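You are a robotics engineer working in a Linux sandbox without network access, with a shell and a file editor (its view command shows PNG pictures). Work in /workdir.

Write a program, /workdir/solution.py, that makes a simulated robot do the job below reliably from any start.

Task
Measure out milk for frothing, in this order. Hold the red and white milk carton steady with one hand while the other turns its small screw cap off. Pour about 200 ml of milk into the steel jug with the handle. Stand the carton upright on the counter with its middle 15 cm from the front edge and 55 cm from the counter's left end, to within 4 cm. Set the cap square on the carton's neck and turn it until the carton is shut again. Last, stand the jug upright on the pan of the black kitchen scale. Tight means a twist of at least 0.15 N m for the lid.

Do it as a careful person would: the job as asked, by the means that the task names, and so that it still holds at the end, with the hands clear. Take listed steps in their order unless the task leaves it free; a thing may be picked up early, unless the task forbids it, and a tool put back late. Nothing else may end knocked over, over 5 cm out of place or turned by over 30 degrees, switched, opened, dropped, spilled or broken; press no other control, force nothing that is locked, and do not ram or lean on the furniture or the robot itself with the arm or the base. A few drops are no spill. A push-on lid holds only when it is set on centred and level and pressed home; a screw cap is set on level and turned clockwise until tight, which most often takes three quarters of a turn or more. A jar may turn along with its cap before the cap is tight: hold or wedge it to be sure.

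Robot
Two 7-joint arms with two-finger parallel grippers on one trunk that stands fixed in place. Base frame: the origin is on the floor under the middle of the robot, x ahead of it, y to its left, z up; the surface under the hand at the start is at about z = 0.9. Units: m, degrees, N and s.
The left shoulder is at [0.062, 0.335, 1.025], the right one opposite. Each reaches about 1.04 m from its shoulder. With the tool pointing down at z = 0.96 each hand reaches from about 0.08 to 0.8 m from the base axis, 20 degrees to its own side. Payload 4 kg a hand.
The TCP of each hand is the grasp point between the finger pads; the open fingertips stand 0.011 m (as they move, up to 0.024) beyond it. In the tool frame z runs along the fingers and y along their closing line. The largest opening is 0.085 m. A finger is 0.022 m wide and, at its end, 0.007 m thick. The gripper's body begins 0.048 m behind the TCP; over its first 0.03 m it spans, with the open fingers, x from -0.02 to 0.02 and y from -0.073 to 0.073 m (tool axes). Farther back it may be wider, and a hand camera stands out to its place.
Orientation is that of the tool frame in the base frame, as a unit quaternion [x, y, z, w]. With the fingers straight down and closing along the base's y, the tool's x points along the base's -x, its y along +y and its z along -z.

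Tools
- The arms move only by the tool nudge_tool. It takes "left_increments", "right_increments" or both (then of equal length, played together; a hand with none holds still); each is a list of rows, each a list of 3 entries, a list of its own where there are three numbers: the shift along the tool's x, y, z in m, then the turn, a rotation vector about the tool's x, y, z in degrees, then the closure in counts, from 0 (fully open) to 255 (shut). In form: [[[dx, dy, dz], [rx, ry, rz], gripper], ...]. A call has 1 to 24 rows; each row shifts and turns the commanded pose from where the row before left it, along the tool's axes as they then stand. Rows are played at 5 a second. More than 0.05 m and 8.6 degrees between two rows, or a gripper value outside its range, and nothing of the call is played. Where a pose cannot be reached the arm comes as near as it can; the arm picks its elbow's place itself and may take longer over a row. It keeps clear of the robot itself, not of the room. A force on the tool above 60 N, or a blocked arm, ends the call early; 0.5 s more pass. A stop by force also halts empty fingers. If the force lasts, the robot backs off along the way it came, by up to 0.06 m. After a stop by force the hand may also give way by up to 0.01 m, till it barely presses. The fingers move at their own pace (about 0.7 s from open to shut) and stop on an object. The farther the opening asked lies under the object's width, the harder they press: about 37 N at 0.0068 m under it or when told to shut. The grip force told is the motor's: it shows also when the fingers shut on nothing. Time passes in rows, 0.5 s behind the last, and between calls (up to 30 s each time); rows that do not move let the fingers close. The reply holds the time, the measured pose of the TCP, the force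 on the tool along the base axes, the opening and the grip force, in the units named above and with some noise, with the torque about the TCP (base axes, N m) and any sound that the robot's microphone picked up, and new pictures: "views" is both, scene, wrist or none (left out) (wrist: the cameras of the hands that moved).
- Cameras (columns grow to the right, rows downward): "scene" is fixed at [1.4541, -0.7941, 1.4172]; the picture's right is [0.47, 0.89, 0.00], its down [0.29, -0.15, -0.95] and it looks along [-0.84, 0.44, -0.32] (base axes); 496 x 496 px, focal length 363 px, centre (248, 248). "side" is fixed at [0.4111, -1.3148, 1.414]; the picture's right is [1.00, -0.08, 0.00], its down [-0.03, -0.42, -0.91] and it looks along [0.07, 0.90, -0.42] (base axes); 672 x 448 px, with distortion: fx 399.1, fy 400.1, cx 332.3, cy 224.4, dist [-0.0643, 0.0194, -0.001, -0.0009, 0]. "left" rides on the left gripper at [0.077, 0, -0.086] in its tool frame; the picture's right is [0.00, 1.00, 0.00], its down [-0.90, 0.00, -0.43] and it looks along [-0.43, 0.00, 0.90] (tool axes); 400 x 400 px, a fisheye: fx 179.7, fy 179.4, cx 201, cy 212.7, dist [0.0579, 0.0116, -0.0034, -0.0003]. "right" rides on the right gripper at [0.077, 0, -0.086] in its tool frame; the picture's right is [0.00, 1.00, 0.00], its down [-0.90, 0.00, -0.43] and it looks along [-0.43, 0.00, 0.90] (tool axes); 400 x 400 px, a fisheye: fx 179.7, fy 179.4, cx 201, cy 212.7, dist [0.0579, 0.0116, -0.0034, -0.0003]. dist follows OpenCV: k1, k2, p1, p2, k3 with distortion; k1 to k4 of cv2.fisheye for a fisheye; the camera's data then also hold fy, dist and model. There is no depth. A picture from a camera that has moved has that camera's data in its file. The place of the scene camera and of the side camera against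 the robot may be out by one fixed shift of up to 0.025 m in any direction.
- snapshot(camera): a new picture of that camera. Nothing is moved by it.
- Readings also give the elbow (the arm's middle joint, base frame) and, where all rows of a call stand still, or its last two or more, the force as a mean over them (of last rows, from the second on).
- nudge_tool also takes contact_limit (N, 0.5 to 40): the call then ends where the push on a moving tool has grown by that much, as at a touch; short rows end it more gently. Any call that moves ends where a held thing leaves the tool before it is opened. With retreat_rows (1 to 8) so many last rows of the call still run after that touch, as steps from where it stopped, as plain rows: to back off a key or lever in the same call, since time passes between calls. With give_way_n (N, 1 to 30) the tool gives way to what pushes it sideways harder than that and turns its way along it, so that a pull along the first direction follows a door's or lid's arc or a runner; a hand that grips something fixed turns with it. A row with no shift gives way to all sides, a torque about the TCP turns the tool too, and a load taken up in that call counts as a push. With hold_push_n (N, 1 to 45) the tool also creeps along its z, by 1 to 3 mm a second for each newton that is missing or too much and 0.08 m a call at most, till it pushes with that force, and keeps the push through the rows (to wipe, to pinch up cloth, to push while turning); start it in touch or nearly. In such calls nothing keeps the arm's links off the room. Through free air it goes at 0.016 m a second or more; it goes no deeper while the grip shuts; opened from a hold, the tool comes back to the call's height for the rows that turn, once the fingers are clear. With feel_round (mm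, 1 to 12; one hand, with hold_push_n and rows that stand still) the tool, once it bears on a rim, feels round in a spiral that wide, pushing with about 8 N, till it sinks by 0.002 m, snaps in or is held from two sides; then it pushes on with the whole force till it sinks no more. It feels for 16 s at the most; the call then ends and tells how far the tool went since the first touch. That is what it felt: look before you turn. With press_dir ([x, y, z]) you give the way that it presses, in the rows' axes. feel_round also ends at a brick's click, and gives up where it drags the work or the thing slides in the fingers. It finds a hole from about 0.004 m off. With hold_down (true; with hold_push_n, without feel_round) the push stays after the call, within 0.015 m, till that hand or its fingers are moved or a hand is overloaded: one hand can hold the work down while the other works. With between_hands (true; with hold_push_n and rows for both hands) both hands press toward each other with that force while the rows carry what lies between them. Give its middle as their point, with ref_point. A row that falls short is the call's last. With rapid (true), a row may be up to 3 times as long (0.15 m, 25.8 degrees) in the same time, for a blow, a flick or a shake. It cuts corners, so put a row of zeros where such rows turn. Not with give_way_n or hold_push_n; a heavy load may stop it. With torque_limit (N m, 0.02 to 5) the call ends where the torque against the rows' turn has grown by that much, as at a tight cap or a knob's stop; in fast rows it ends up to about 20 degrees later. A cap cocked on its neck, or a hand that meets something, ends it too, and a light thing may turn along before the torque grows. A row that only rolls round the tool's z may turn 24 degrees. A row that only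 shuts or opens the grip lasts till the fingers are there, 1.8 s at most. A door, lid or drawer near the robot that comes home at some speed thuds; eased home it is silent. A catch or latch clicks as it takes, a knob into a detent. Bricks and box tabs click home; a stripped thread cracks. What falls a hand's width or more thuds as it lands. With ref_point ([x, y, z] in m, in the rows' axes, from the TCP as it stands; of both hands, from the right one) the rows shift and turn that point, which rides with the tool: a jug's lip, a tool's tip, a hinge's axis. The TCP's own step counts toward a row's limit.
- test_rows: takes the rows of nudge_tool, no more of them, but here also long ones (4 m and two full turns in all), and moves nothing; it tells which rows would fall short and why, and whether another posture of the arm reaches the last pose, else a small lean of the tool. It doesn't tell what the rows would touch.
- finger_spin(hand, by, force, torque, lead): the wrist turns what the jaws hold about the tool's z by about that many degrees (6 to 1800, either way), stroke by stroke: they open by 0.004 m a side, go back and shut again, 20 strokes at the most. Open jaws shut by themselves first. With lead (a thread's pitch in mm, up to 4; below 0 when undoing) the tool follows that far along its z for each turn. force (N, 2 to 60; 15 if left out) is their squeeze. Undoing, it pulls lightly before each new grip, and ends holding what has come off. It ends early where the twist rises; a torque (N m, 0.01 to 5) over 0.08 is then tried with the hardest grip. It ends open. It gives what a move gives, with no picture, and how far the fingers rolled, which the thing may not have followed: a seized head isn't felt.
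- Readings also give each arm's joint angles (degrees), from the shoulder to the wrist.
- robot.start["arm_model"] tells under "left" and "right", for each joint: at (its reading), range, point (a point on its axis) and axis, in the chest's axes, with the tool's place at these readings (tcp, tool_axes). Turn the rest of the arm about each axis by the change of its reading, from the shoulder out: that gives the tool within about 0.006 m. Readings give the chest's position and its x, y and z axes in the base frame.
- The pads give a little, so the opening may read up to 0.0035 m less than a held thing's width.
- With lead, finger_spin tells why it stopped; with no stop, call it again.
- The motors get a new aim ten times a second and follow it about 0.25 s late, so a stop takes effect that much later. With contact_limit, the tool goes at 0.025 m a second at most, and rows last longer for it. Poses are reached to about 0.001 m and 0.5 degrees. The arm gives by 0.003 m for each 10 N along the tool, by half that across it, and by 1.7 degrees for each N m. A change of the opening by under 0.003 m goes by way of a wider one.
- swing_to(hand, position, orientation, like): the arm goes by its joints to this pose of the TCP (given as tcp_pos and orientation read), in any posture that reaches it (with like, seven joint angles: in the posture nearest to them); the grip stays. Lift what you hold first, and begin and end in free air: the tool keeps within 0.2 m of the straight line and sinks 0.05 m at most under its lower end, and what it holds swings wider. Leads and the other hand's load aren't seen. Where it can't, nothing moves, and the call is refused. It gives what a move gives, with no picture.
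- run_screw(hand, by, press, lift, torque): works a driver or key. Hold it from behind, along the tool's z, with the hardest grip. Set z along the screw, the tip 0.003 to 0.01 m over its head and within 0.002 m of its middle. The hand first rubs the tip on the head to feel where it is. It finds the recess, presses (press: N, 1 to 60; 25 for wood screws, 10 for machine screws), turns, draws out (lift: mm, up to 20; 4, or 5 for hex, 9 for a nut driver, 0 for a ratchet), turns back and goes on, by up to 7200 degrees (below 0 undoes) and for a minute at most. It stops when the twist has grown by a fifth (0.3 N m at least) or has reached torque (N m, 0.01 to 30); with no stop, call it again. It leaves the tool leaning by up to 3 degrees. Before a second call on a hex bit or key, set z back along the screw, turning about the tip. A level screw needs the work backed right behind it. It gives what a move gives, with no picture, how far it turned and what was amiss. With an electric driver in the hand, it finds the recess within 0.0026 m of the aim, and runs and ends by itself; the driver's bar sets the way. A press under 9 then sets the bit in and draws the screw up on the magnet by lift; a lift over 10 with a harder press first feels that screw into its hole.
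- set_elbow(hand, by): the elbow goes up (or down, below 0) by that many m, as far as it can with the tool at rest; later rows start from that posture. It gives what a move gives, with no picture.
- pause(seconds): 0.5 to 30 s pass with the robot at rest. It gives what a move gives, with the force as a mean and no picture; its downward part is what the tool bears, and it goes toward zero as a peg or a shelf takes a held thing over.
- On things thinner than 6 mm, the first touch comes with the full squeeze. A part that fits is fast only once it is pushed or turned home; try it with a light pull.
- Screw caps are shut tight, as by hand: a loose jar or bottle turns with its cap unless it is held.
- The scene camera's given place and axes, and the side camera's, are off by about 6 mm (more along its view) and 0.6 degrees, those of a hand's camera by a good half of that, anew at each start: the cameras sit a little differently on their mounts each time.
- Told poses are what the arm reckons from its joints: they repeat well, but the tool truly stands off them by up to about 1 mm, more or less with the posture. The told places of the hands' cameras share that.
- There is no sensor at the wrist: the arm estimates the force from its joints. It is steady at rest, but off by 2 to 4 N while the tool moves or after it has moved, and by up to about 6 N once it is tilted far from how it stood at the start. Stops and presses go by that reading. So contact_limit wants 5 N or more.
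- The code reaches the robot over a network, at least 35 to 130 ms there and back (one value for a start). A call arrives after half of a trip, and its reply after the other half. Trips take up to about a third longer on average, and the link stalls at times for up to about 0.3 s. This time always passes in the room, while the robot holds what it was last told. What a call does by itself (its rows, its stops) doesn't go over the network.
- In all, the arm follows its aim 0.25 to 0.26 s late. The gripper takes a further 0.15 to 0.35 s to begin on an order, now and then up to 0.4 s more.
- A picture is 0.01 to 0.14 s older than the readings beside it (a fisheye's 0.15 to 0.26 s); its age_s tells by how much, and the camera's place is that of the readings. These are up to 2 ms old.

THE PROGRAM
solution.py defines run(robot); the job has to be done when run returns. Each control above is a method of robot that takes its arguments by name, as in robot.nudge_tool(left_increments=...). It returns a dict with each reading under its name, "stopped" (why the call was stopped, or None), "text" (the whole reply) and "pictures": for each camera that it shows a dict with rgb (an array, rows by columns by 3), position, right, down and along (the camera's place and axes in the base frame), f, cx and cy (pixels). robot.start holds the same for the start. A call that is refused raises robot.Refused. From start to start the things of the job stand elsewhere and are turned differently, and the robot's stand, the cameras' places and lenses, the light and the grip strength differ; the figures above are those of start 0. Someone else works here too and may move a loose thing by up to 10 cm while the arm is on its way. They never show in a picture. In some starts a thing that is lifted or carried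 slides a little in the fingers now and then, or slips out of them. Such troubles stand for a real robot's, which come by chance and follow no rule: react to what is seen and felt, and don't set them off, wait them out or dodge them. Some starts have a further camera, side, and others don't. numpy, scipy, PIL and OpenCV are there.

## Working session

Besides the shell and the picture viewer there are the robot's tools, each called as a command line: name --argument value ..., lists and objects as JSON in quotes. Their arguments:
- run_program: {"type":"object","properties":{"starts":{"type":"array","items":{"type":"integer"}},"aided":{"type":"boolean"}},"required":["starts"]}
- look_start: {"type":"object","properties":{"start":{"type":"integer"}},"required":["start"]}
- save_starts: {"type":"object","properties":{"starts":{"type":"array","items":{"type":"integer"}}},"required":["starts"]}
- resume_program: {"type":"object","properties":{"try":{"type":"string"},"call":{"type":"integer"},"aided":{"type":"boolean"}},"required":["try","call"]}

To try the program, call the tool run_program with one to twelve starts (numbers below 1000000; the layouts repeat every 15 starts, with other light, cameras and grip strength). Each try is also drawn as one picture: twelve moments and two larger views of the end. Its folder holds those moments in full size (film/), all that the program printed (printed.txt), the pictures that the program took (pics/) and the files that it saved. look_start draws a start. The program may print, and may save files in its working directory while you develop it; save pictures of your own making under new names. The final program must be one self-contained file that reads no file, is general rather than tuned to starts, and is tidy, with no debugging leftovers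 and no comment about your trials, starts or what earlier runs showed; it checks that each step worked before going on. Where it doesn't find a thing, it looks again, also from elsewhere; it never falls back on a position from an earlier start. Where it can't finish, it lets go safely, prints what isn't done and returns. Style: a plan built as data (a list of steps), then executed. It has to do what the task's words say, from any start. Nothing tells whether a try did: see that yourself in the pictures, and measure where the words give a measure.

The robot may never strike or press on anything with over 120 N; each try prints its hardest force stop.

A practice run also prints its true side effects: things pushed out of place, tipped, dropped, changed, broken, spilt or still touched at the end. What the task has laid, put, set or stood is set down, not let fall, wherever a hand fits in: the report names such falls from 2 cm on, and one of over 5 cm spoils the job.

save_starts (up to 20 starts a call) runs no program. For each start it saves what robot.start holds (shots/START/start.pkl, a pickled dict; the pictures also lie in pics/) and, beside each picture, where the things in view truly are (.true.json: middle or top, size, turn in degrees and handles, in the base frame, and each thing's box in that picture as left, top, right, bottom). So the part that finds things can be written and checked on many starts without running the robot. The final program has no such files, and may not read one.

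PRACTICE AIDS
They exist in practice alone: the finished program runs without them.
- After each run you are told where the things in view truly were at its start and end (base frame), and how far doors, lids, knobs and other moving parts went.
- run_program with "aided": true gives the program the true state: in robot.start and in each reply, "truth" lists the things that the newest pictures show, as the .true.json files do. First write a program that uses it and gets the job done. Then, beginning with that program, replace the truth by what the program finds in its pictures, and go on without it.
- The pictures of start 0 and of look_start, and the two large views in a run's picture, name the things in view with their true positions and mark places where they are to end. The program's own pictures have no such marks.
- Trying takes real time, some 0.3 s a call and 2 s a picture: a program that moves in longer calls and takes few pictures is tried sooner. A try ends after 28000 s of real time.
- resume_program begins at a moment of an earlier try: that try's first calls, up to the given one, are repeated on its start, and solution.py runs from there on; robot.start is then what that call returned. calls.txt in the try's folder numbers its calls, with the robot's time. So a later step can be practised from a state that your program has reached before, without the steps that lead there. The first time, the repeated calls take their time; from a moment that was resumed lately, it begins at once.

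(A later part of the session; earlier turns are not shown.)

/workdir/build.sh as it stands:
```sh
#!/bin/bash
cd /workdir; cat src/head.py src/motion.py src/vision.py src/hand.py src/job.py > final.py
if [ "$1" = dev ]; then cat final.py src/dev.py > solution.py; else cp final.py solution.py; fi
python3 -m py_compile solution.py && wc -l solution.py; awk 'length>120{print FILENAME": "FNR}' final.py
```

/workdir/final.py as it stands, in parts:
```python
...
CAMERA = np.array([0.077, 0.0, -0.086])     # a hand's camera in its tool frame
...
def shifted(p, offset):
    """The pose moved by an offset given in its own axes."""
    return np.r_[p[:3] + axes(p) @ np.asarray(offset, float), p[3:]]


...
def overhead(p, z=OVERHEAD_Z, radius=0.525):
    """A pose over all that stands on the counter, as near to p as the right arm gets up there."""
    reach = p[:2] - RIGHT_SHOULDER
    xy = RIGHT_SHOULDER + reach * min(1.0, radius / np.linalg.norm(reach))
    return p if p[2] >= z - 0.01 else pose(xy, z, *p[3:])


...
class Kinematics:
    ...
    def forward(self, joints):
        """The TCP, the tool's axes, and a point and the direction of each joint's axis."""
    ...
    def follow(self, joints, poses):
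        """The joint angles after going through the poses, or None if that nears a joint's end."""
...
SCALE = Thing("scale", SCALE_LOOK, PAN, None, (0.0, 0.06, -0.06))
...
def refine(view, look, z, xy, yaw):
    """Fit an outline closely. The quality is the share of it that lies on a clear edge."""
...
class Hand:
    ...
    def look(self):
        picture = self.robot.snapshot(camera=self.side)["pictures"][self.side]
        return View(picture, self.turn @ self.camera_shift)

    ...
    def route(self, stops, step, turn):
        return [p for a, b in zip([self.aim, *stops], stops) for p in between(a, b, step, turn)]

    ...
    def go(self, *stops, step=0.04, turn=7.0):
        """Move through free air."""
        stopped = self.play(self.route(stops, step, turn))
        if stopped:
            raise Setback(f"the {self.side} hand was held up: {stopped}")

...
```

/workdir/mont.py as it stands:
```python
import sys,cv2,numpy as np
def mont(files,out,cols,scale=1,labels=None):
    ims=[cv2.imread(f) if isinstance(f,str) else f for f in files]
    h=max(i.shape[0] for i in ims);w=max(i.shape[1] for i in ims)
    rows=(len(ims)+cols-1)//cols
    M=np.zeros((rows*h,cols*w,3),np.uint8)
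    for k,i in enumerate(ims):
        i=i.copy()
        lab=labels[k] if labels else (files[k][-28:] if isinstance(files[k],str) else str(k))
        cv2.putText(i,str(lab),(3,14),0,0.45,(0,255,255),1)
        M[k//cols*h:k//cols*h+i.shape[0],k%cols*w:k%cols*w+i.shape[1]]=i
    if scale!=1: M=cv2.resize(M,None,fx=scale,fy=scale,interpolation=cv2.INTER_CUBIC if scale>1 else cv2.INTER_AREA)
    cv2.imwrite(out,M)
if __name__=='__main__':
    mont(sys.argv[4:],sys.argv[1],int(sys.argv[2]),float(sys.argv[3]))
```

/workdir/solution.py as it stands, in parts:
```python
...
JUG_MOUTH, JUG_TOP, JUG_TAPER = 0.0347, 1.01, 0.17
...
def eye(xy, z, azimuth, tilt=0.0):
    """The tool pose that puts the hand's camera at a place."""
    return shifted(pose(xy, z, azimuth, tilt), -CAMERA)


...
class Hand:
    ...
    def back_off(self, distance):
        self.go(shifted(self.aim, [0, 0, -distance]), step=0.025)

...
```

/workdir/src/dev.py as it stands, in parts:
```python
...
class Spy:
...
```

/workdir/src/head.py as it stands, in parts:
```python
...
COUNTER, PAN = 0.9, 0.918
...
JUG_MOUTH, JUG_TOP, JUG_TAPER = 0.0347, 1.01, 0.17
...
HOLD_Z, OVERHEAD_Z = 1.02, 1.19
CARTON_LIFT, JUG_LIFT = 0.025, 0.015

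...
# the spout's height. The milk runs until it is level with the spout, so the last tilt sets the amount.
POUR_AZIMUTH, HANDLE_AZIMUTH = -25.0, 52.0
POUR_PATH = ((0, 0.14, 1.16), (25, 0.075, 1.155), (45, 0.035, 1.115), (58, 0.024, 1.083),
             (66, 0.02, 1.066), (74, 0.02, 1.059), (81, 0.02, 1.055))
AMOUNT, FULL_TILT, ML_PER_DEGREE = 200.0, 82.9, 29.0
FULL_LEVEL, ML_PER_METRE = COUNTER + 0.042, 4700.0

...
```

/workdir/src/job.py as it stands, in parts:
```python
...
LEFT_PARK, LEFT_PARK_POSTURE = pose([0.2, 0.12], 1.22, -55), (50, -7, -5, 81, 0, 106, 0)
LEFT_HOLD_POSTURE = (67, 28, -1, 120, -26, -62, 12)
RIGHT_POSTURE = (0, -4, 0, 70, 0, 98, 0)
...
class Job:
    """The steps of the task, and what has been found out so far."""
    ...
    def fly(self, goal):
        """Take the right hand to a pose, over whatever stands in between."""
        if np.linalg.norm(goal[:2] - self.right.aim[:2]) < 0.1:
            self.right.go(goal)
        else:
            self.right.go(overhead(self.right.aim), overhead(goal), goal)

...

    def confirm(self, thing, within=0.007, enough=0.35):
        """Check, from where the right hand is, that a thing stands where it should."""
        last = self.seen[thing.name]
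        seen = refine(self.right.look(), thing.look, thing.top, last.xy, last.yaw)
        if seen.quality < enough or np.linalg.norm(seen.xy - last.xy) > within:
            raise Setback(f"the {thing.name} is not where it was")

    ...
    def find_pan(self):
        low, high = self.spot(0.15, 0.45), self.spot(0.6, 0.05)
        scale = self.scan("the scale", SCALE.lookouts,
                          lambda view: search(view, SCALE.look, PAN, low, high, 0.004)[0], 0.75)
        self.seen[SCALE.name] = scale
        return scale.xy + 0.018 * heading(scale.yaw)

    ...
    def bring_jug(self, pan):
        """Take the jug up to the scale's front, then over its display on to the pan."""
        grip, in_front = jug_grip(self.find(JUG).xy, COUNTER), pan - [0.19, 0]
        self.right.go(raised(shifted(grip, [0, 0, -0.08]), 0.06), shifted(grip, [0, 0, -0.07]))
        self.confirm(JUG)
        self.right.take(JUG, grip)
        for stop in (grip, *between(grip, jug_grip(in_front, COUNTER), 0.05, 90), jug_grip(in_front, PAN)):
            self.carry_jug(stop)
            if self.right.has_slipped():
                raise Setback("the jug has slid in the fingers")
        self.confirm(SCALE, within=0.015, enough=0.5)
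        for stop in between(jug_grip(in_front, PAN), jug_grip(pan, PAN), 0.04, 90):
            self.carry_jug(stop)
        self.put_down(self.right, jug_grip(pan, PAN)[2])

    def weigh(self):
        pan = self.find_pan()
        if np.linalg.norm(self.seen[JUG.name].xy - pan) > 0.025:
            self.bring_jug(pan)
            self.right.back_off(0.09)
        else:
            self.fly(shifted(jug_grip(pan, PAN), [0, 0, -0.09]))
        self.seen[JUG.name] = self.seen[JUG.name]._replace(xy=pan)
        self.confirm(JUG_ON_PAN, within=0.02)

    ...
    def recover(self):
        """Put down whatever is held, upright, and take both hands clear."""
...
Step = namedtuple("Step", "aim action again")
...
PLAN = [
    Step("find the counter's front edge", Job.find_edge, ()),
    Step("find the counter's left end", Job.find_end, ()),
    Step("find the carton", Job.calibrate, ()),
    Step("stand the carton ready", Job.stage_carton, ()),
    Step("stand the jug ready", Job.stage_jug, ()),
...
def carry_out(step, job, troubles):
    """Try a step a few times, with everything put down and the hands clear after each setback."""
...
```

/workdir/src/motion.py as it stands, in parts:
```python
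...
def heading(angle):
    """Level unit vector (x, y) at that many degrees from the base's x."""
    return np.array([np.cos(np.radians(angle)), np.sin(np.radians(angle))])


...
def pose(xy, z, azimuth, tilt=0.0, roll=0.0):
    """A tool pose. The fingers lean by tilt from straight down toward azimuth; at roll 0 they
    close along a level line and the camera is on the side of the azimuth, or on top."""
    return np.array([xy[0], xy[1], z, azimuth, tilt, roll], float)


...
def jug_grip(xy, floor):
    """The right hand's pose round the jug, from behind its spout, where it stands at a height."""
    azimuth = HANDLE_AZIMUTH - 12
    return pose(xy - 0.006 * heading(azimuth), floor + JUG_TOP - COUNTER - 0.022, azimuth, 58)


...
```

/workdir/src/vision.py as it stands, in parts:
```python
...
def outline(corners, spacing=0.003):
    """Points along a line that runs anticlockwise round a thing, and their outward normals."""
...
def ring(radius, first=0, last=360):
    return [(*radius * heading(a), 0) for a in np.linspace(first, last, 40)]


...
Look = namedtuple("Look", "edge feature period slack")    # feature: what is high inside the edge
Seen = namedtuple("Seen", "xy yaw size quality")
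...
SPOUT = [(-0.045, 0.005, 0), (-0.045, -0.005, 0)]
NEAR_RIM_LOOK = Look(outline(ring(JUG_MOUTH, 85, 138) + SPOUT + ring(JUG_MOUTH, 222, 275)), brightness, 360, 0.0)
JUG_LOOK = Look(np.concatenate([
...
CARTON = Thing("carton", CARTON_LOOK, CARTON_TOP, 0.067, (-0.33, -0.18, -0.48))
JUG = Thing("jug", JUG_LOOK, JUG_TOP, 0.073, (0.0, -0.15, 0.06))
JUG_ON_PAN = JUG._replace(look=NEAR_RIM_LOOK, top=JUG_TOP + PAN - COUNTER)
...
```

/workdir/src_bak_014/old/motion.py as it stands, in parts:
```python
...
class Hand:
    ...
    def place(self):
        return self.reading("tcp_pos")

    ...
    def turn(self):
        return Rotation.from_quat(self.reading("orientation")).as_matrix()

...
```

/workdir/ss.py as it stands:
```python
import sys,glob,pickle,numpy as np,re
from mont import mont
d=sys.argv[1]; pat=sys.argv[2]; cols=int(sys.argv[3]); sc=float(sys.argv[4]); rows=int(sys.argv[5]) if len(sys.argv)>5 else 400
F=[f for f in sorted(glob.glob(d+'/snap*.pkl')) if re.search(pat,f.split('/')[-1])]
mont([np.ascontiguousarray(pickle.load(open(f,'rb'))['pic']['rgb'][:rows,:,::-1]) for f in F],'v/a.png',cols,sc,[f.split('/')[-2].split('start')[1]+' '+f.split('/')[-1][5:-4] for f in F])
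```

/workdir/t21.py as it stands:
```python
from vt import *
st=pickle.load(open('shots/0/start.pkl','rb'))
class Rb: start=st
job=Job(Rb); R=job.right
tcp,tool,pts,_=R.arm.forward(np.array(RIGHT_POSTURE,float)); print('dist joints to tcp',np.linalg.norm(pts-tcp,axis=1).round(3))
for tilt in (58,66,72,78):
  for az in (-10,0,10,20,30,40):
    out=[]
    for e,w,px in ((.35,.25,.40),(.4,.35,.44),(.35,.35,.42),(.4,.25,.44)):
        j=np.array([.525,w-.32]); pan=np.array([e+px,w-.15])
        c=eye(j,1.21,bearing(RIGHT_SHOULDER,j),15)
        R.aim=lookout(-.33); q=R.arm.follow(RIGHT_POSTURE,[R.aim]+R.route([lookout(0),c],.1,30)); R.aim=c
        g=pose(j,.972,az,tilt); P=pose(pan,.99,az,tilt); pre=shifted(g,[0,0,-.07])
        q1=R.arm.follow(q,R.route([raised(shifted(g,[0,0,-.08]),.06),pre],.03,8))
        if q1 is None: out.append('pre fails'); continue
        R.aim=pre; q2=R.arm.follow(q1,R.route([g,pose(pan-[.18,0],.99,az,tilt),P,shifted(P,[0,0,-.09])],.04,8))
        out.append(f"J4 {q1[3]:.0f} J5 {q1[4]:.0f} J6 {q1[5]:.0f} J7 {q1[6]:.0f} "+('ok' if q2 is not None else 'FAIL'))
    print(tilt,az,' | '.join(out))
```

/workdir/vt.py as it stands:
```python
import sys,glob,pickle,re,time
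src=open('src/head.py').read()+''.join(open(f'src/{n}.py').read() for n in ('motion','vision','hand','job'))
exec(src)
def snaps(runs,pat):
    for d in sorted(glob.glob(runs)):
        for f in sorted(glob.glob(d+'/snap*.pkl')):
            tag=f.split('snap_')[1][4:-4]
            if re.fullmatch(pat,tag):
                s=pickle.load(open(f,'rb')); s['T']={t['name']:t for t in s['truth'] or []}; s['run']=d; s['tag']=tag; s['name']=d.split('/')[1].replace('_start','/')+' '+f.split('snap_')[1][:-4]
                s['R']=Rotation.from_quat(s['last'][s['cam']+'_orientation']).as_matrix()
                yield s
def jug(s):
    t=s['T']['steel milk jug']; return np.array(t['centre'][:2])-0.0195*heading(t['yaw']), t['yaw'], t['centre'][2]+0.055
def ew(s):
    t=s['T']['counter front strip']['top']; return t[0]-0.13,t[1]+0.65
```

View /workdir/v/a.png

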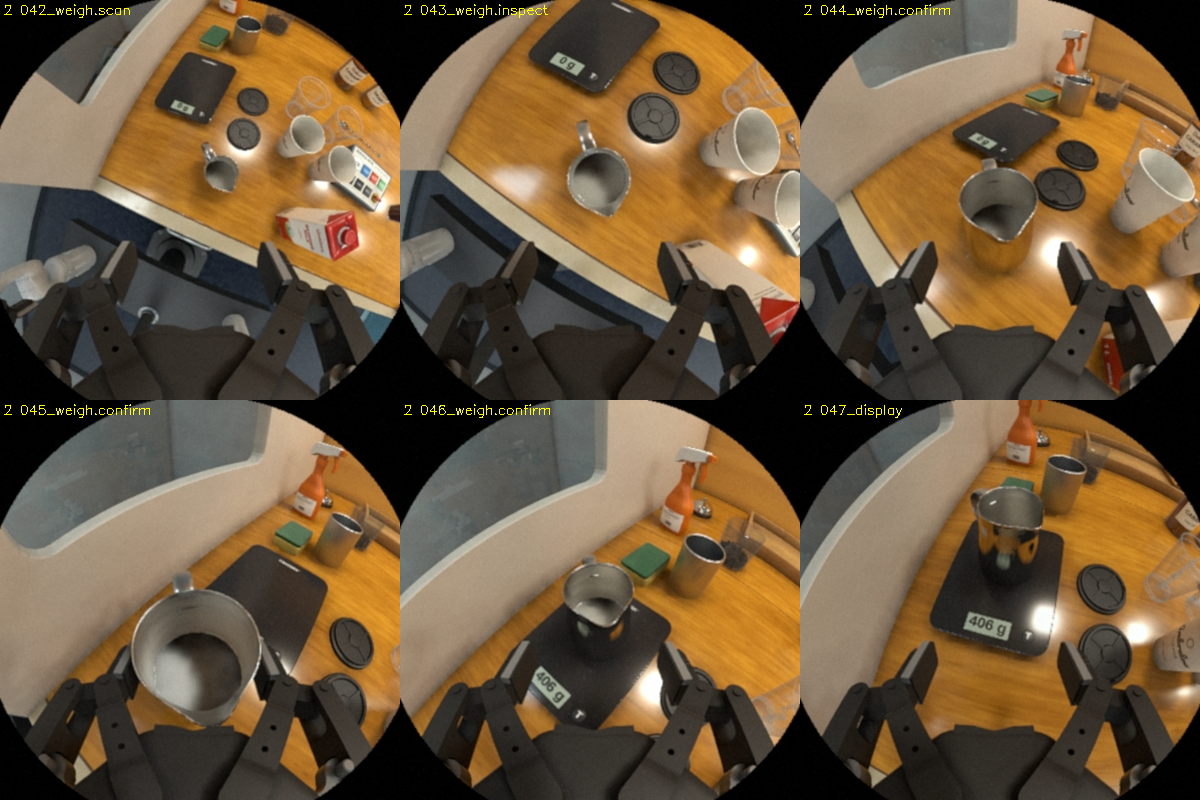

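```bash
cd /workdir && cat src/e7.py; cat src/e6.py | head -30; python3 t21.py | grep -E "^(66|72|78) (-10|0|10) "; python3 - <<'E'
import pickle
st=pickle.load(open('/workdir/shots/0/start.pkl','rb'))
print(st['arm_model']['right']['range'])
E
```

```text
def run(robot):
    b = Bot(robot); b.grip['left']=255; b.grip['right']=255
    J=np.array([0.52,0.0195,0]); G=np.array([0.5,-0.2,0]); S=np.array([0.768,0.26,0])
    r=b.call('finger_spin', hand='right', by=540, force=30, lead=3, torque=0.25); print(r['text']); tr(b,'right')
    b.grip['right']=125
    p,R=b.pose('right')
    b.move('right', p+[0,0,0.05], step=0.02); b.snap('right','closed')
    b.jaws('left',0); b.jaws('right',0)
    b.move('left', b.pose('left')[0]-0.11*unit(-45))
    b.move('left', b.pose('left')[0]+[-0.02,0.02,0.1])
    swing(b, 'left', [0.2,0.12,1.22], tool_axes(-55,0), [56,-7,0,81,0,106,0])
    b.move('right', G+[0,0,1.22], tool_axes(90,0), turn=8)
    R=tool_axes(40,58); P=J+[0,0,0.997]
    b.move('right', J-0.08*unit(40)+[0,0,1.2], tool_axes(40,30))
    b.move('right', P-0.1*R[:,2]+[0,0,0.02], R); b.snap('right','j_ready')
    b.move('right', P-0.07*R[:,2], R)
    r=b.move('right', P, R, step=0.01, contact_limit=8); b.snap('right','j_in')
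    b.jaws('right',255)
    b.move('right', P+[0,0,0.035], step=0.01); b.snap('right','j_up'); tr(b)
    b.move('right', [0.6,0.2,1.032], step=0.02)
    b.move('right', S+[0,0,1.032], step=0.02); b.snap('right','j_over')
    r=b.move('right', S+[0,0,1.012], step=0.003, contact_limit=6)
    b.jaws('right',0); 
    b.move('right', b.pose('right')[0]-0.08*R[:,2], step=0.02); b.snap('right','j_done'); tr(b)
    b.move('right', [0.60,0.2,1.05], tool_axes(25,50)); b.snap('right','display')
def run(robot):
    b = Bot(robot); b.grip['left']=255; b.grip['right']=255
    J=np.array([0.52,0.0195,0]); C = np.array([0.4895,-0.2798,0]); G=np.array([0.5,-0.2,0])
    AZ=-25; tip=unit(AZ+90)
    def at(theta, back, z):
        R=tool_axes(AZ,90,-theta)
        return J-back*tip+[0,0,z]-0.113*R[:,0], R
    b.call('pause',seconds=4); b.snap('right','q82b')
    b.move('left', *at(68,0.018,1.066), step=0.01, turn=4); b.snap('right','back68')
    b.move('left', *at(50,0.03,1.09), step=0.01, turn=4)
    p,R=b.pose('right'); b.move('right', p+[0,0,0.1])
    b.move('left', *at(0,0.14,1.148), step=0.02, turn=4)
    b.move('left', G+[0,0,1.035], tool_axes(-45,90), step=0.02, turn=4)
    r=b.move('left', G+[0,0,1.0185], step=0.004, contact_limit=8)
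    tr(b)
    for n,(cam,R) in enumerate([(J+0.115*unit(AZ)+0.015*tip+[0,0,1.21],tool_axes(65,25)),(J-0.05*unit(45)+[0,0,1.17],tool_axes(45,25)),(J+[0,0,1.17],tool_axes(45,5))]):
        b.move('right', cam-R@np.array([0.077,0,-0.086]), R); b.snap('right',f'level{n}')
    b.move('right', [0.5,-0.05,1.2], tool_axes(45,10))
    b.move('right', G+[0,0,1.2], tool_axes(90,0))
    b.move('right', G+[0,0,1.2], tool_axes(170.7,0)); b.snap('right','neck')
    off=b.pose('left')[0]-[0.4904, -0.2797, 1.02]
    P=np.array([0.4889, -0.279, 1.1558])+off
    b.move('right', P+[0,0,0.005], step=0.02); b.snap('right','over')
    r=b.move('right', P+[0,0,-0.009], step=0.002, contact_limit=6); print(extra(r)); tr(b,'right')
66 -10 J4 123 J5 90 J6 76 J7 -148 ok | J4 106 J5 81 J6 71 J7 -138 FAIL | J4 106 J5 81 J6 71 J7 -138 FAIL | J4 123 J5 90 J6 76 J7 -148 ok
66 0 J4 133 J5 103 J6 72 J7 -151 ok | J4 117 J5 93 J6 65 J7 -143 FAIL | J4 117 J5 93 J6 65 J7 -143 ok | J4 133 J5 103 J6 72 J7 -151 ok
66 10 J4 142 J5 118 J6 69 J7 -153 ok | J4 127 J5 108 J6 60 J7 -149 ok | J4 127 J5 108 J6 60 J7 -149 ok | J4 142 J5 118 J6 69 J7 -153 ok
72 -10 J4 125 J5 94 J6 84 J7 -156 ok | J4 108 J5 86 J6 76 J7 -145 FAIL | J4 108 J5 86 J6 76 J7 -145 ok | J4 125 J5 94 J6 84 J7 -156 ok
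72 0 J4 136 J5 106 J6 84 J7 -161 ok | J4 119 J5 98 J6 72 J7 -152 ok | J4 119 J5 98 J6 72 J7 -152 ok | J4 136 J5 106 J6 84 J7 -161 ok
72 10 pre fails | J4 130 J5 113 J6 70 J7 -159 ok | J4 130 J5 113 J6 70 J7 -159 ok | pre fails
78 -10 J4 127 J5 97 J6 92 J7 -164 ok | J4 109 J5 89 J6 82 J7 -152 FAIL | J4 109 J5 89 J6 82 J7 -152 ok | J4 127 J5 97 J6 92 J7 -164 ok
78 0 pre fails | J4 121 J5 101 J6 80 J7 -160 ok | J4 121 J5 101 J6 80 J7 -160 ok | pre fails
78 10 pre fails | J4 132 J5 116 J6 80 J7 -167 ok | J4 132 J5 116 J6 80 J7 -167 ok | pre fails
[[-175.0, 175.0], [-126.0, 126.0], [-175.0, 175.0], [2.0, 145.0], [-175.0, 175.0], [-117.0, 117.0], [-175.0, 175.0]]
```

```bash
cd /workdir && cp -r src src_bak_016 && python3 - <<'E'
import re
def sub(f,a,b):
    s=open(f).read(); assert s.count(a)==1,(f,a,s.count(a)); open(f,'w').write(s.replace(a,b))
sub('src/motion.py','''    """The right hand's pose round the jug, from behind its spout, where it stands at a height."""
    azimuth = HANDLE_AZIMUTH - 12
    return pose(xy - 0.006 * heading(azimuth), floor + JUG_TOP - COUNTER - 0.022, azimuth, 58)
''','''    """The right hand's pose round the jug's body, where that stands at a height."""
    return pose(xy - [0.005, 0], floor + 0.068, 0, 72)
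''')
sub('src/head.py','POUR_AZIMUTH, HANDLE_AZIMUTH = -25.0, 52.0','POUR_AZIMUTH, HANDLE_AZIMUTH = -25.0, 45.0')
sub('src/head.py','200.0, 82.9, 29.0','200.0, 83.15, 29.0')
sub('src/head.py','COUNTER + 0.042, 4700.0','COUNTER + 0.043, 4700.0')
sub('src/head.py','CARTON_LIFT, JUG_LIFT = 0.025, 0.015','CARTON_LIFT, JUG_LIFT = 0.025, 0.012')
sub('src/vision.py','JUG_TOP, 0.073,','JUG_TOP, 0.0745,')
sub('src/job.py','pan - [0.19, 0]','pan - [0.185, 0]')
sub('src/job.py','jug_grip(pan, PAN), 0.04, 90)','jug_grip(pan, PAN), 0.032, 90)')
E
cat > src/x1.py <<'E'

# experiment: only the weighing, from a resumed moment
def run(robot):
    st = pickle.load(open('/workdir/shots/1/start.pkl', 'rb'))
    print('has model', 'arm_model' in robot.start)
    spy = Spy(robot)
    r = robot.pause(seconds=0.5)
    spy.start = dict(r, arm_model=st['arm_model']); spy.start['chest position'] = st['chest position']
    job = Job(spy)
    job.edge, job.end = 0.35, 0.25
    job.left.aim = LEFT_PARK
    R = job.right; z = R.turn[:, 2]
    R.aim = pose(R.place, R.place[2], np.degrees(np.arctan2(z[1], z[0])), np.degrees(np.arccos(-z[2])))
    R.camera_shift = np.array(CAL)
    job.seen['jug'] = Seen(np.array([0.5246, -0.0725]), 52, 1, 1)
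    job.seen['carton'] = Seen(np.array([0.506, -0.304]), 45, 1, 1)
    for step in PLAN[-2:]:
        print(step.aim, carry_out(step, job, (Setback, robot.Refused)))
    job.recover()
E
grep camera_error runs/016_start1/printed.txt; ./build.sh dev
```

```text
    = camera_error [-0.0012  0.0002 -0.0053] 0.0001
1038 solution.py
```

```bash
cd /workdir && (echo "CAL=[-0.0012,0.0002,-0.0053]"; cat src/x1.py) >> solution.py && python3 -m py_compile solution.py
```

```text
(no output)
```

resume_program --try "016_start1" --call 125 --aided true

```text
start 1: the program crashed; ended at 330 s after 52 calls; force stops 0; side effects: none; picture: runs/017_start1/film.png
truly, at the start (base frame, m): milk carton middle [0.521, -0.415, 1.016], turned -138.0 degrees; steel milk jug middle [0.509, 0.088, 0.955], turned 109.0 degrees; counter front strip top [0.48, -0.4, 0.9], turned -90.0 degrees; kitchen scale pan top [0.768, 0.099, 0.918], turned -90.0 degrees; lid middle [0.521, -0.415, 1.131], turned -138.0 degrees; kitchen scale tare button middle [0.664, 0.044, 0.919], slid to -0.0 (shut 0.0, open 0.002)
truly, at the end (base frame, m): milk carton middle [0.506, -0.304, 1.016], turned -135.0 degrees; steel milk jug middle [0.592, 0.116, 0.955], turned 54.0 degrees; counter front strip top [0.48, -0.4, 0.9], turned -90.0 degrees; kitchen scale pan top [0.768, 0.099, 0.918], turned -90.0 degrees; kitchen scale tare button middle [0.664, 0.044, 0.919], slid to -0.0 (shut 0.0, open 0.002); cup lid middle [0.67, -0.081, 0.906], turned -75.0 degrees; kitchen scale middle [0.75, 0.099, 0.909], turned -90.0 degrees; left counter drawer middle [0.537, -0.068, 0.744], slid to 0.0 (shut 0.0, open 0.38); lid middle [0.506, -0.304, 1.131], turned 138.0 degrees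; paper cup middle [0.695, -0.206, 0.959], turned -80.0 degrees; cup lid middle [0.78, -0.066, 0.906], turned 10.0 degrees; plastic cup middle [0.82, -0.191, 0.959], turned -40.0 degrees; paper cup middle [0.68, -0.321, 0.959], turned -100.0 degrees
truly, parts that move: kitchen scale tare button slides from 0 (shut) to 2 (open) mm: -0 at the start, -0 to -0 on the way, -0 at the end; left tray key slides from 0 (shut) to 2 (open) mm: -0 at the start, -0 to -0 on the way, -0 at the end; middle tray key slides from 0 (shut) to 2 (open) mm: -0 at the start, -0 to -0 on the way, -0 at the end; right tray key slides from 0 (shut) to 2 (open) mm: -0 at the start, -0 to -0 on the way, -0 at the end; pump switch turns from 0 (shut) to 90 (open) degrees: 90 at the start, 90 to 90 on the way, 90 at the end; ice key slides from 0 (shut) to 2 (open) mm: -0 at the start, -0 to -0 on the way, -0 at the end; cold water key slides from 0 (shut) to 2 (open) mm: -0 at the start, -0 to -0 on the way, -0 at the end; hot tap key slides from 0 (shut) to 2 (open) mm: -0 at the start, -0 to -0 on the way, -0 at the end
[-1.5,4.1,-0.4] w0.0853 g0.0  
  324.5 recover.feel r (1s) P[0.4674,0.0519,1.0651] J[54,30,-26,111,95,78,-136] F[-1.6,4.1,-0.3] w0.0853 g0.0  right hand out of reach, approached as far as the arm can: row 1 (row 1: the arm would meet the other arm; short by 0.02 m and 5.0 degrees)
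  325.3 recover r (1s) P[0.4674,0.0519,1.0651] J[54,30,-26,111,95,78,-136] F[-1.9,4.0,-0.2] w0.0853 g0.0  right hand out of reach, approached as far as the arm can: row 1 (row 1: the arm would meet the other arm; short by 0.035 m and 5.0 degrees)
While trying to display: the right hand was held up: it falls short
  326.0 recover.jaws r (1s) P[0.4674,0.0519,1.0651] J[54,30,-26,111,95,78,-136] F[-1.9,4.2,0.0] w0.0853 g0.1  
  326.8 recover.feel r (1s) P[0.4674,0.0519,1.0651] J[54,30,-26,111,95,78,-136] F[-1.9,4.1,-0.2] w0.0853 g0.0  right hand out of reach, approached as far as the arm can: row 1 (row 1: the arm would meet the other arm; short by 0.02 m and 5.0 degrees)
  327.5 recover r (1s) P[0.4674,0.0519,1.0651] J[54,30,-26,111,95,78,-136] F[-1.7,4.0,-0.4] w0.0853 g0.0  right hand out of reach, approached as far as the arm can: row 1 (row 1: the arm would meet the other arm; short by 0.035 m and 5.0 degrees)
While trying to display: the right hand was held up: it falls short
display False
  328.3 x r (1s) P[0.4674,0.0519,1.0651] J[54,30,-26,111,95,78,-136] F[-1.8,3.6,-0.5] w0.0853 g0.1  
  329.0 x r (1s) P[0.4674,0.0519,1.0651] J[54,30,-26,111,95,78,-136] F[-1.7,3.6,-0.4] w0.0853 g0.0  right hand out of reach, approached as far as the arm can: row 1 (row 1: the arm would meet the other arm; short by 0.02 m and 5.0 degrees)
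  329.8 x r (2s) P[0.4674,0.0519,1.0651] J[54,30,-26,111,95,78,-136] F[-1.8,3.6,-0.5] w0.0853 g0.0  right hand out of reach, approached as far as the arm can: row 1 (row 1: the arm would meet the other arm; short by 0.035 m and 5.0 degrees)
Traceback (most recent call last):
  File "solution.py", line 1058, in run
    job.recover()
    ~~~~~~~~~~~^^
  File "solution.py", line 926, in recover
    right.go(overhead(right.aim, 1.22, 0.42))
    ~~~~~~~~^^^^^^^^^^^^^^^^^^^^^^^^^^^^^^^^^
  File "solution.py", line 436, in go
    raise Setback(f"the {self.side} hand was held up: {stopped}")
<run_path>.Setback: the right hand was held up: it falls short
```

```bash
cd /workdir && head -40 runs/017_start1/printed.txt | cut -c1-330; python3 ss.py 'runs/017_start1' 'weigh|display' 3 1.0
```

```text
has model True
  277.3 weigh.fly r (3s) P[0.4146,-0.0156,1.2613] J[34,10,-17,60,12,90,-23] F[-1.0,-0.2,-0.3] w0.0853 g0.2  
  snap 1 weigh.scan C[0.506,-0.304,1.016]-135/0 J[0.535,-0.059,0.955]53/0 L[0.506,-0.304,1.131]138/0
  279.6 weigh.fly r (4s) P[0.4795,-0.0986,1.1075] J[18,12,-13,83,3,70,-2] F[-1.4,0.0,1.2] w0.0853 g0.0  
  snap 2 weigh.inspect C[0.506,-0.304,1.016]-135/0 J[0.535,-0.059,0.955]53/0 L[0.506,-0.304,1.131]138/0
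    = locate [ 0.5238 -0.0717] 52.3981 1.0472 0.8763
  284.1 weigh.bring_jug r (5s) P[0.4518,-0.071,0.9887] J[50,33,-25,137,106,81,-164] F[-1.8,3.3,-0.7] w0.0853 g0.0  
  snap 3 weigh.confirm C[0.506,-0.304,1.016]-135/0 J[0.535,-0.059,0.955]53/0 L[0.506,-0.304,1.131]138/0
    = refine [ 0.5231 -0.0737] 53.4108 1.012 0.5979
  287.5 weigh.feel r (5s) P[0.5194,-0.0722,0.9682] J[42,37,-21,132,118,77,-162] F[-3.2,3.4,-0.3] w0.0853 g0.0  
  289.3 weigh.jaws r (3s) P[0.5193,-0.0723,0.9687] J[42,37,-21,132,118,76,-162] F[-2.2,3.9,0.0] w0.0781 g40.8  
  290.3 weigh.carry r (2s) P[0.5183,-0.0721,0.9796] J[41,35,-21,132,117,75,-160] F[-1.9,4.8,-4.7] w0.0781 g40.4  
  292.0 weigh.carry r (3s) P[0.5334,-0.0286,0.98] J[44,37,-21,124,114,74,-155] F[-2.2,3.8,-4.2] w0.0781 g40.5  
  293.5 weigh.carry r (3s) P[0.546,0.014,0.9798] J[46,40,-21,116,112,73,-150] F[-3.4,3.6,-4.9] w0.0781 g40.6  
  295.1 weigh.carry r (3s) P[0.5616,0.0566,0.98] J[48,43,-21,107,109,73,-144] F[-1.9,4.3,-4.1] w0.0781 g40.3  
  296.6 weigh.carry r (3s) P[0.5747,0.1008,0.9805] J[50,46,-21,98,107,72,-138] F[-2.2,3.7,-4.2] w0.0781 g40.5  
  297.8 weigh.carry r (2s) P[0.5757,0.0982,0.9984] J[49,44,-21,98,106,71,-136] F[-1.6,3.7,-4.6] w0.0781 g40.1  
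  snap 4 weigh.confirm C[0.506,-0.304,1.016]-135/0 J[0.592,0.113,0.985]54/0 L[0.506,-0.304,1.131]138/0
    = refine [0.7466 0.1049] -3.7548 0.9897 0.433
While trying to stand the jug on the scale: the scale is not where it was
  300.4 recover.feel r (5s) P[0.5753,0.1005,0.9689] J[50,48,-20,98,108,72,-139] F[-1.9,5.3,-2.2] w0.0781 g40.8  stopped in row 9 (right hand): FORCE
  301.6 recover.jaws r (3s) P[0.5753,0.1005,0.9691] J[50,48,-20,98,108,72,-139] F[-1.3,4.6,-0.2] w0.0853 g0.0  
  302.4 recover.jaws r (1s) P[0.5753,0.1004,0.9688] J[50,48,-20,98,108,72,-139] F[-1.0,4.6,-0.5] w0.0853 g0.0  
  305.3 recover.feel r (5s) P[0.5183,0.1007,0.9877] J[54,44,-22,103,103,77,-140] F[-1.6,4.4,-0.3] w0.0853 g0.0  
  306.5 recover r (2s) P[0.4677,0.0519,1.0652] J[54,30,-26,111,95,78,-136] F[-0.8,3.7,-0.6] w0.0853 g0.1  right hand out of reach, approached as far as the arm can: row 3 (row 3: the arm would meet the other arm; short by 0.014 m and 0.0 degrees)
While trying to stand the jug on the scale: the right hand was held up: it falls short
  307.2 recover.jaws r (1s) P[0.4674,0.0519,1.0652] J[54,30,-26,111,95,78,-136] F[-0.9,3.7,-0.8] w0.0853 g0.1  
  308.0 recover.feel r (1s) P[0.4674,0.0519,1.065] J[54,30,-26,111,95,78,-136] F[-1.4,3.7,-0.3] w0.0853 g0.1  right hand out of reach, approached as far as the arm can: row 1 (row 1: the arm would meet the other arm; short by 0.02 m and 0.0 degrees)
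  308.8 recover r (1s) P[0.4674,0.0519,1.0651] J[54,30,-26,111,95,78,-136] F[-1.2,3.9,-0.6] w0.0853 g0.2  right hand out of reach, approached as far as the arm can: row 1 (row 1: the arm would meet the other arm; short by 0.035 m and 0.0 degrees)
While trying to stand the jug on the scale: the right hand was held up: it falls short
  309.5 recover.jaws r (1s) P[0.4674,0.0519,1.0651] J[54,30,-26,111,95,78,-136] F[-1.3,3.8,-0.7] w0.0853 g0.1  
  310.2 recover.feel r (1s) P[0.4674,0.0519,1.0651] J[54,30,-26,111,95,78,-136] F[-1.2,4.0,-0.6] w0.0853 g0.1  right hand out of reach, approached as far as the arm can: row 1 (row 1: the arm would meet the other arm; short by 0.02 m and 0.0 degrees)
  311.0 recover r (2s) P[0.4674,0.0519,1.0651] J[54,30,-26,111,95,78,-136] F[-1.5,3.7,-0.8] w0.0853 g0.0  right hand out of reach, approached as far as the arm can: row 1 (row 1: the arm would meet the other arm; short by 0.035 m and 0.0 degrees)
While trying to stand the jug on the scale: the right hand was held up: it falls short
  311.8 recover.jaws r (1s) P[0.4674,0.0519,1.0651] J[54,30,-26,111,95,78,-136] F[-1.8,3.6,-0.5] w0.0853 g0.1  
  312.5 recover.feel r (1s) P[0.4674,0.0519,1.0651] J[54,30,-26,111,95,78,-136] F[-1.8,3.8,-0.5] w0.0853 g0.1  right hand out of reach, approached as far as the arm can: row 1 (row 1: the arm would meet the other arm; short by 0.02 m and 0.0 degrees)
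  313.2 recover r (2s) P[0.4674,0.0519,1.0651] J[54,30,-26,111,95,78,-136] F[-1.6,3.8,-0.3] w0.0853 g0.1  right hand out of reach, approached as far as the arm can: row 1 (row 1: the arm would meet the other arm; short by 0.035 m and 0.0 degrees)
While trying to stand the jug on the scale: the right hand was held up: it falls short
  314.0 recover.jaws r (1s) P[0.4674,0.0519,1.0651] J[54,30,-26,111,95,78,-136] F[-1.7,3.9,-0.1] w0.0853 g0.0  
  314.7 recover.feel r (1s) P[0.4674,0.0519,1.0651] J[54,30,-26,111,95,78,-136] F[-1.6,4.0,0.2] w0.0853 g0.0  right hand out of reach, approached as far as the arm can: row 1 (row 1: the arm would meet the other arm; short by 0.02 m and 0.0 degrees)
```

View /workdir/v/a.png

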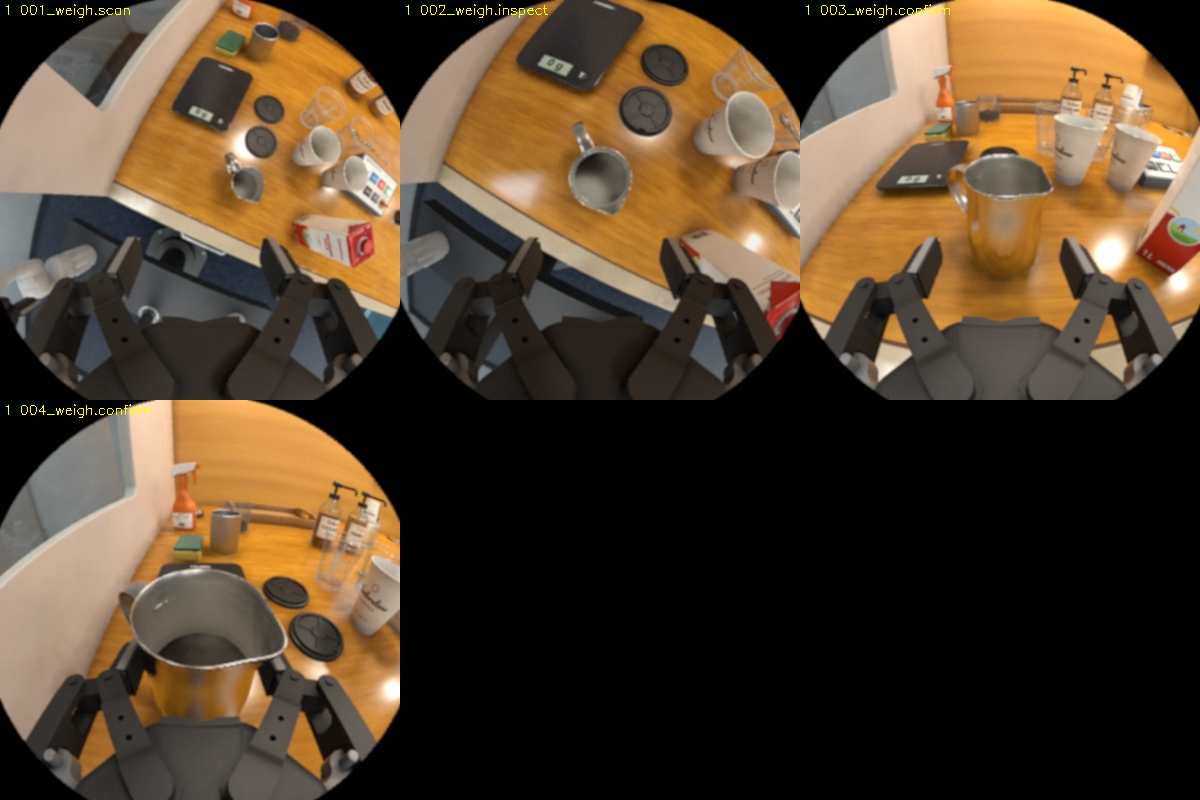

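View /workdir/runs/017_start1/film.png

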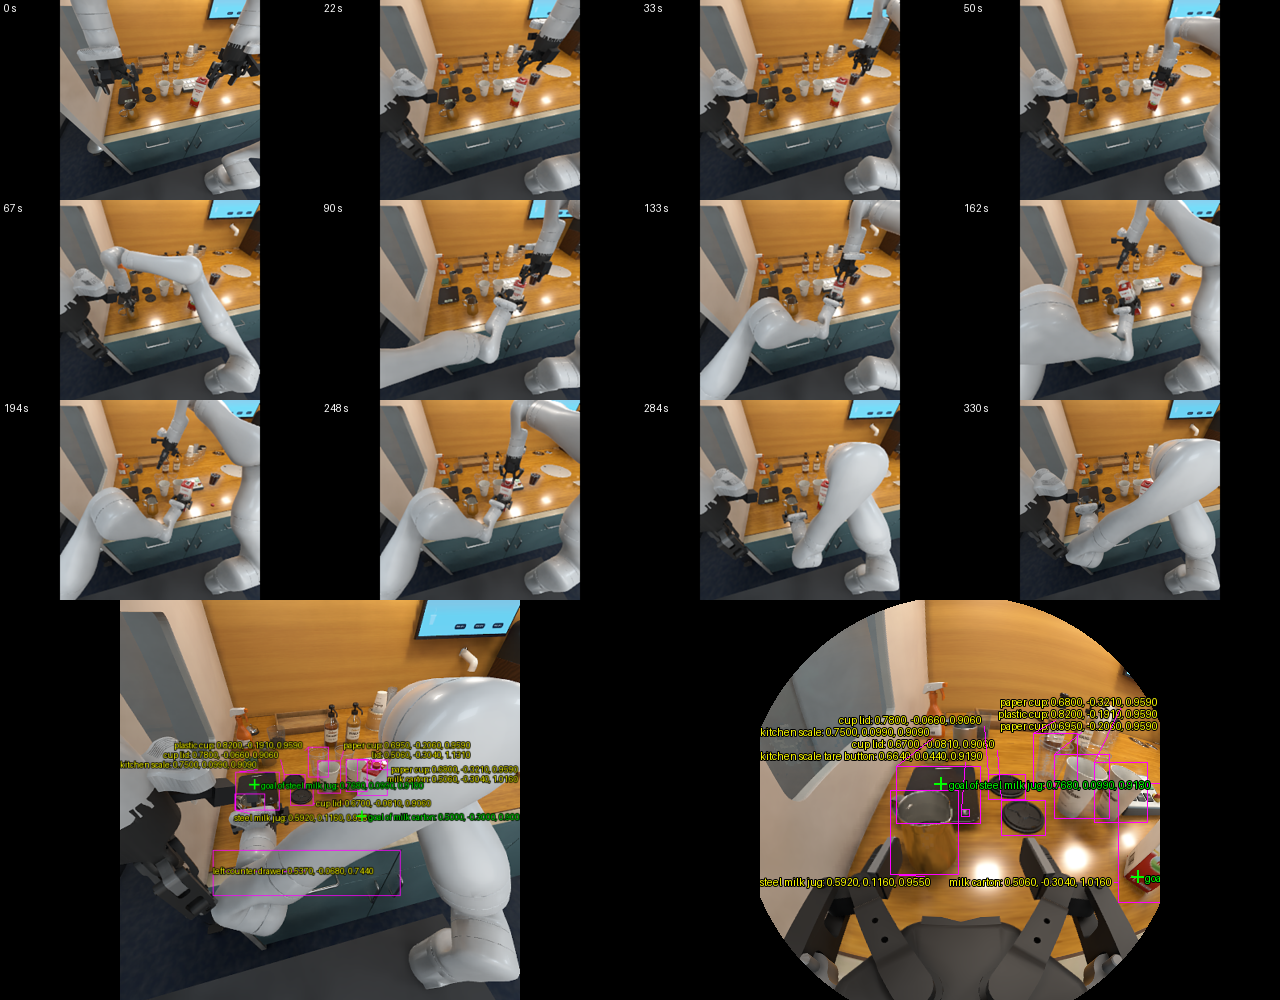

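```bash
cd /workdir && python3 - <<'E'
def sub(f,a,b):
    s=open(f).read(); assert s.count(a)==1,(f,a,s.count(a)); open(f,'w').write(s.replace(a,b))
sub('src/job.py','''LEFT_HOLD_POSTURE = (67''','''LEFT_WATCH = pose([0.2, 0.12], 1.4, -25, 35)
LEFT_HOLD_POSTURE = (67''')
sub('src/job.py','''    def confirm(self, thing, within=0.007, enough=0.35):
        """Check, from where the right hand is, that a thing stands where it should."""
        last = self.seen[thing.name]
        seen = refine(self.right.look(), thing.look, thing.top, last.xy, last.yaw)
''','''    def confirm(self, thing, within=0.007, enough=0.35):
        """Check, without moving a hand, that a thing stands where it should."""
        last, hand = self.seen[thing.name], self.left if thing is SCALE else self.right
        seen = refine(hand.look(), thing.look, thing.top, last.xy, last.yaw)
''')
sub('src/job.py','''    def weigh(self):
        pan = self.find_pan()
''','''    def weigh(self):
        self.left.go(LEFT_WATCH)
        pan = self.find_pan()
''')
sub('src/job.py','self.confirm(SCALE, within=0.015, enough=0.5)','self.confirm(SCALE, within=0.02, enough=0.45)')
sub('src/job.py','''            right.go(overhead(right.aim, 1.22, 0.42))
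''','''            right.go(pose(overhead(right.aim, 1.22, 0.42), 1.22, right.aim[3], min(right.aim[4], 20)))
''')
E
cat > t22.py <<'E'
from vt import *
st=pickle.load(open('shots/0/start.pkl','rb'))
class Rb: start=st
job=Job(Rb); L=job.left; L.aim=LEFT_PARK
for z in (1.36,1.4,1.44):
  for az,t in ((-25,35),(-10,35),(-25,45)):
    p=pose([0.2,0.12],z,az,t); q=L.arm.follow(LEFT_PARK_POSTURE,[LEFT_PARK]+L.route([p],.04,7))
    print(z,az,t,None if q is None else (q.round(), L.arm.forward(q)[2][[3,5]].round(2).tolist()), shifted(p,CAMERA)[:3].round(2))
E
python3 t22.py; cat >> src/dev.py <<'E'
E
grep -n "def display" -A3 src/dev.py
```

```text
1.36 -25 35 (array([ 42., -19., -23.,  70.,  15., 101., -34.]), [[-0.04, 0.43, 1.42], [0.04, 0.2, 1.61]]) [0.21 0.11 1.47]
1.36 -10 35 (array([ 39., -14., -34.,  66.,  24., 108., -53.]), [[-0.02, 0.4, 1.43], [0.03, 0.15, 1.61]]) [0.21 0.12 1.47]
1.36 -25 45 (array([ 38., -27., -25.,  79.,  15.,  89., -34.]), [[-0.09, 0.45, 1.4], [0.0, 0.21, 1.58]]) [0.19 0.12 1.48]
1.4 -25 35 (array([ 43., -15., -25.,  58.,  18., 108., -34.]), [[-0.02, 0.41, 1.43], [0.04, 0.2, 1.65]]) [0.21 0.11 1.51]
1.4 -10 35 None [0.21 0.12 1.51]
1.4 -25 45 (array([ 38., -23., -26.,  68.,  18.,  96., -33.]), [[-0.07, 0.44, 1.41], [0.0, 0.21, 1.62]]) [0.19 0.12 1.52]
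1.44 -25 35 None [0.21 0.11 1.55]
1.44 -10 35 None [0.21 0.12 1.55]
1.44 -25 45 (array([ 39., -18., -29.,  56.,  22., 104., -33.]), [[-0.04, 0.42, 1.42], [0.0, 0.21, 1.66]]) [0.19 0.12 1.56]
39:def display(job):
40-    S = job.seen['jug'].xy
41-    job.right.go(eye(S + [-0.16, -0.03], 1.15, 15, 45)); job.right.look()
42-def capwide(job):
```

```bash
cd /workdir && sed -i 's/LEFT_WATCH = pose(\[0.2, 0.12\], 1.4, -25, 35)/LEFT_WATCH = pose([0.2, 0.12], 1.38, -25, 45)/' src/job.py && python3 - <<'E'
def sub(f,a,b):
    s=open(f).read(); assert s.count(a)==1,(f,a,s.count(a)); open(f,'w').write(s.replace(a,b))
sub('src/vision.py','NEAR_RIM_LOOK = Look(outline(ring(JUG_MOUTH, 85, 138) + SPOUT + ring(JUG_MOUTH, 222, 275)), brightness, 360, 0.0)',
 'NEAR_RIM_LOOK = Look(outline(ring(JUG_MOUTH, 45, 138) + SPOUT + ring(JUG_MOUTH, 222, 230)), brightness, 360, 0.0)')
sub('src/job.py','''            self.right.back_off(0.09)
        else:
            self.fly(shifted(jug_grip(pan, PAN), [0, 0, -0.09]))
''','''            self.right.back_off(0.07)
        self.right.go(eye(pan - [0.13, 0], 1.2, 5, 50))
''')
sub('src/dev.py','''    job.right.go(eye(S + [-0.16, -0.03], 1.15, 15, 45)); job.right.look()''','''    job.right.look(); job.left.look()''')
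sub('src/x1.py','job.recover()',"print(carry_out(Step('rec', Job.recover, ()), job, (Setback, robot.Refused)))")
E
./build.sh dev;  (echo "CAL=[-0.0012,0.0002,-0.0053]"; cat src/x1.py) >> solution.py && python3 -m py_compile solution.py
```

```text
1039 solution.py
```

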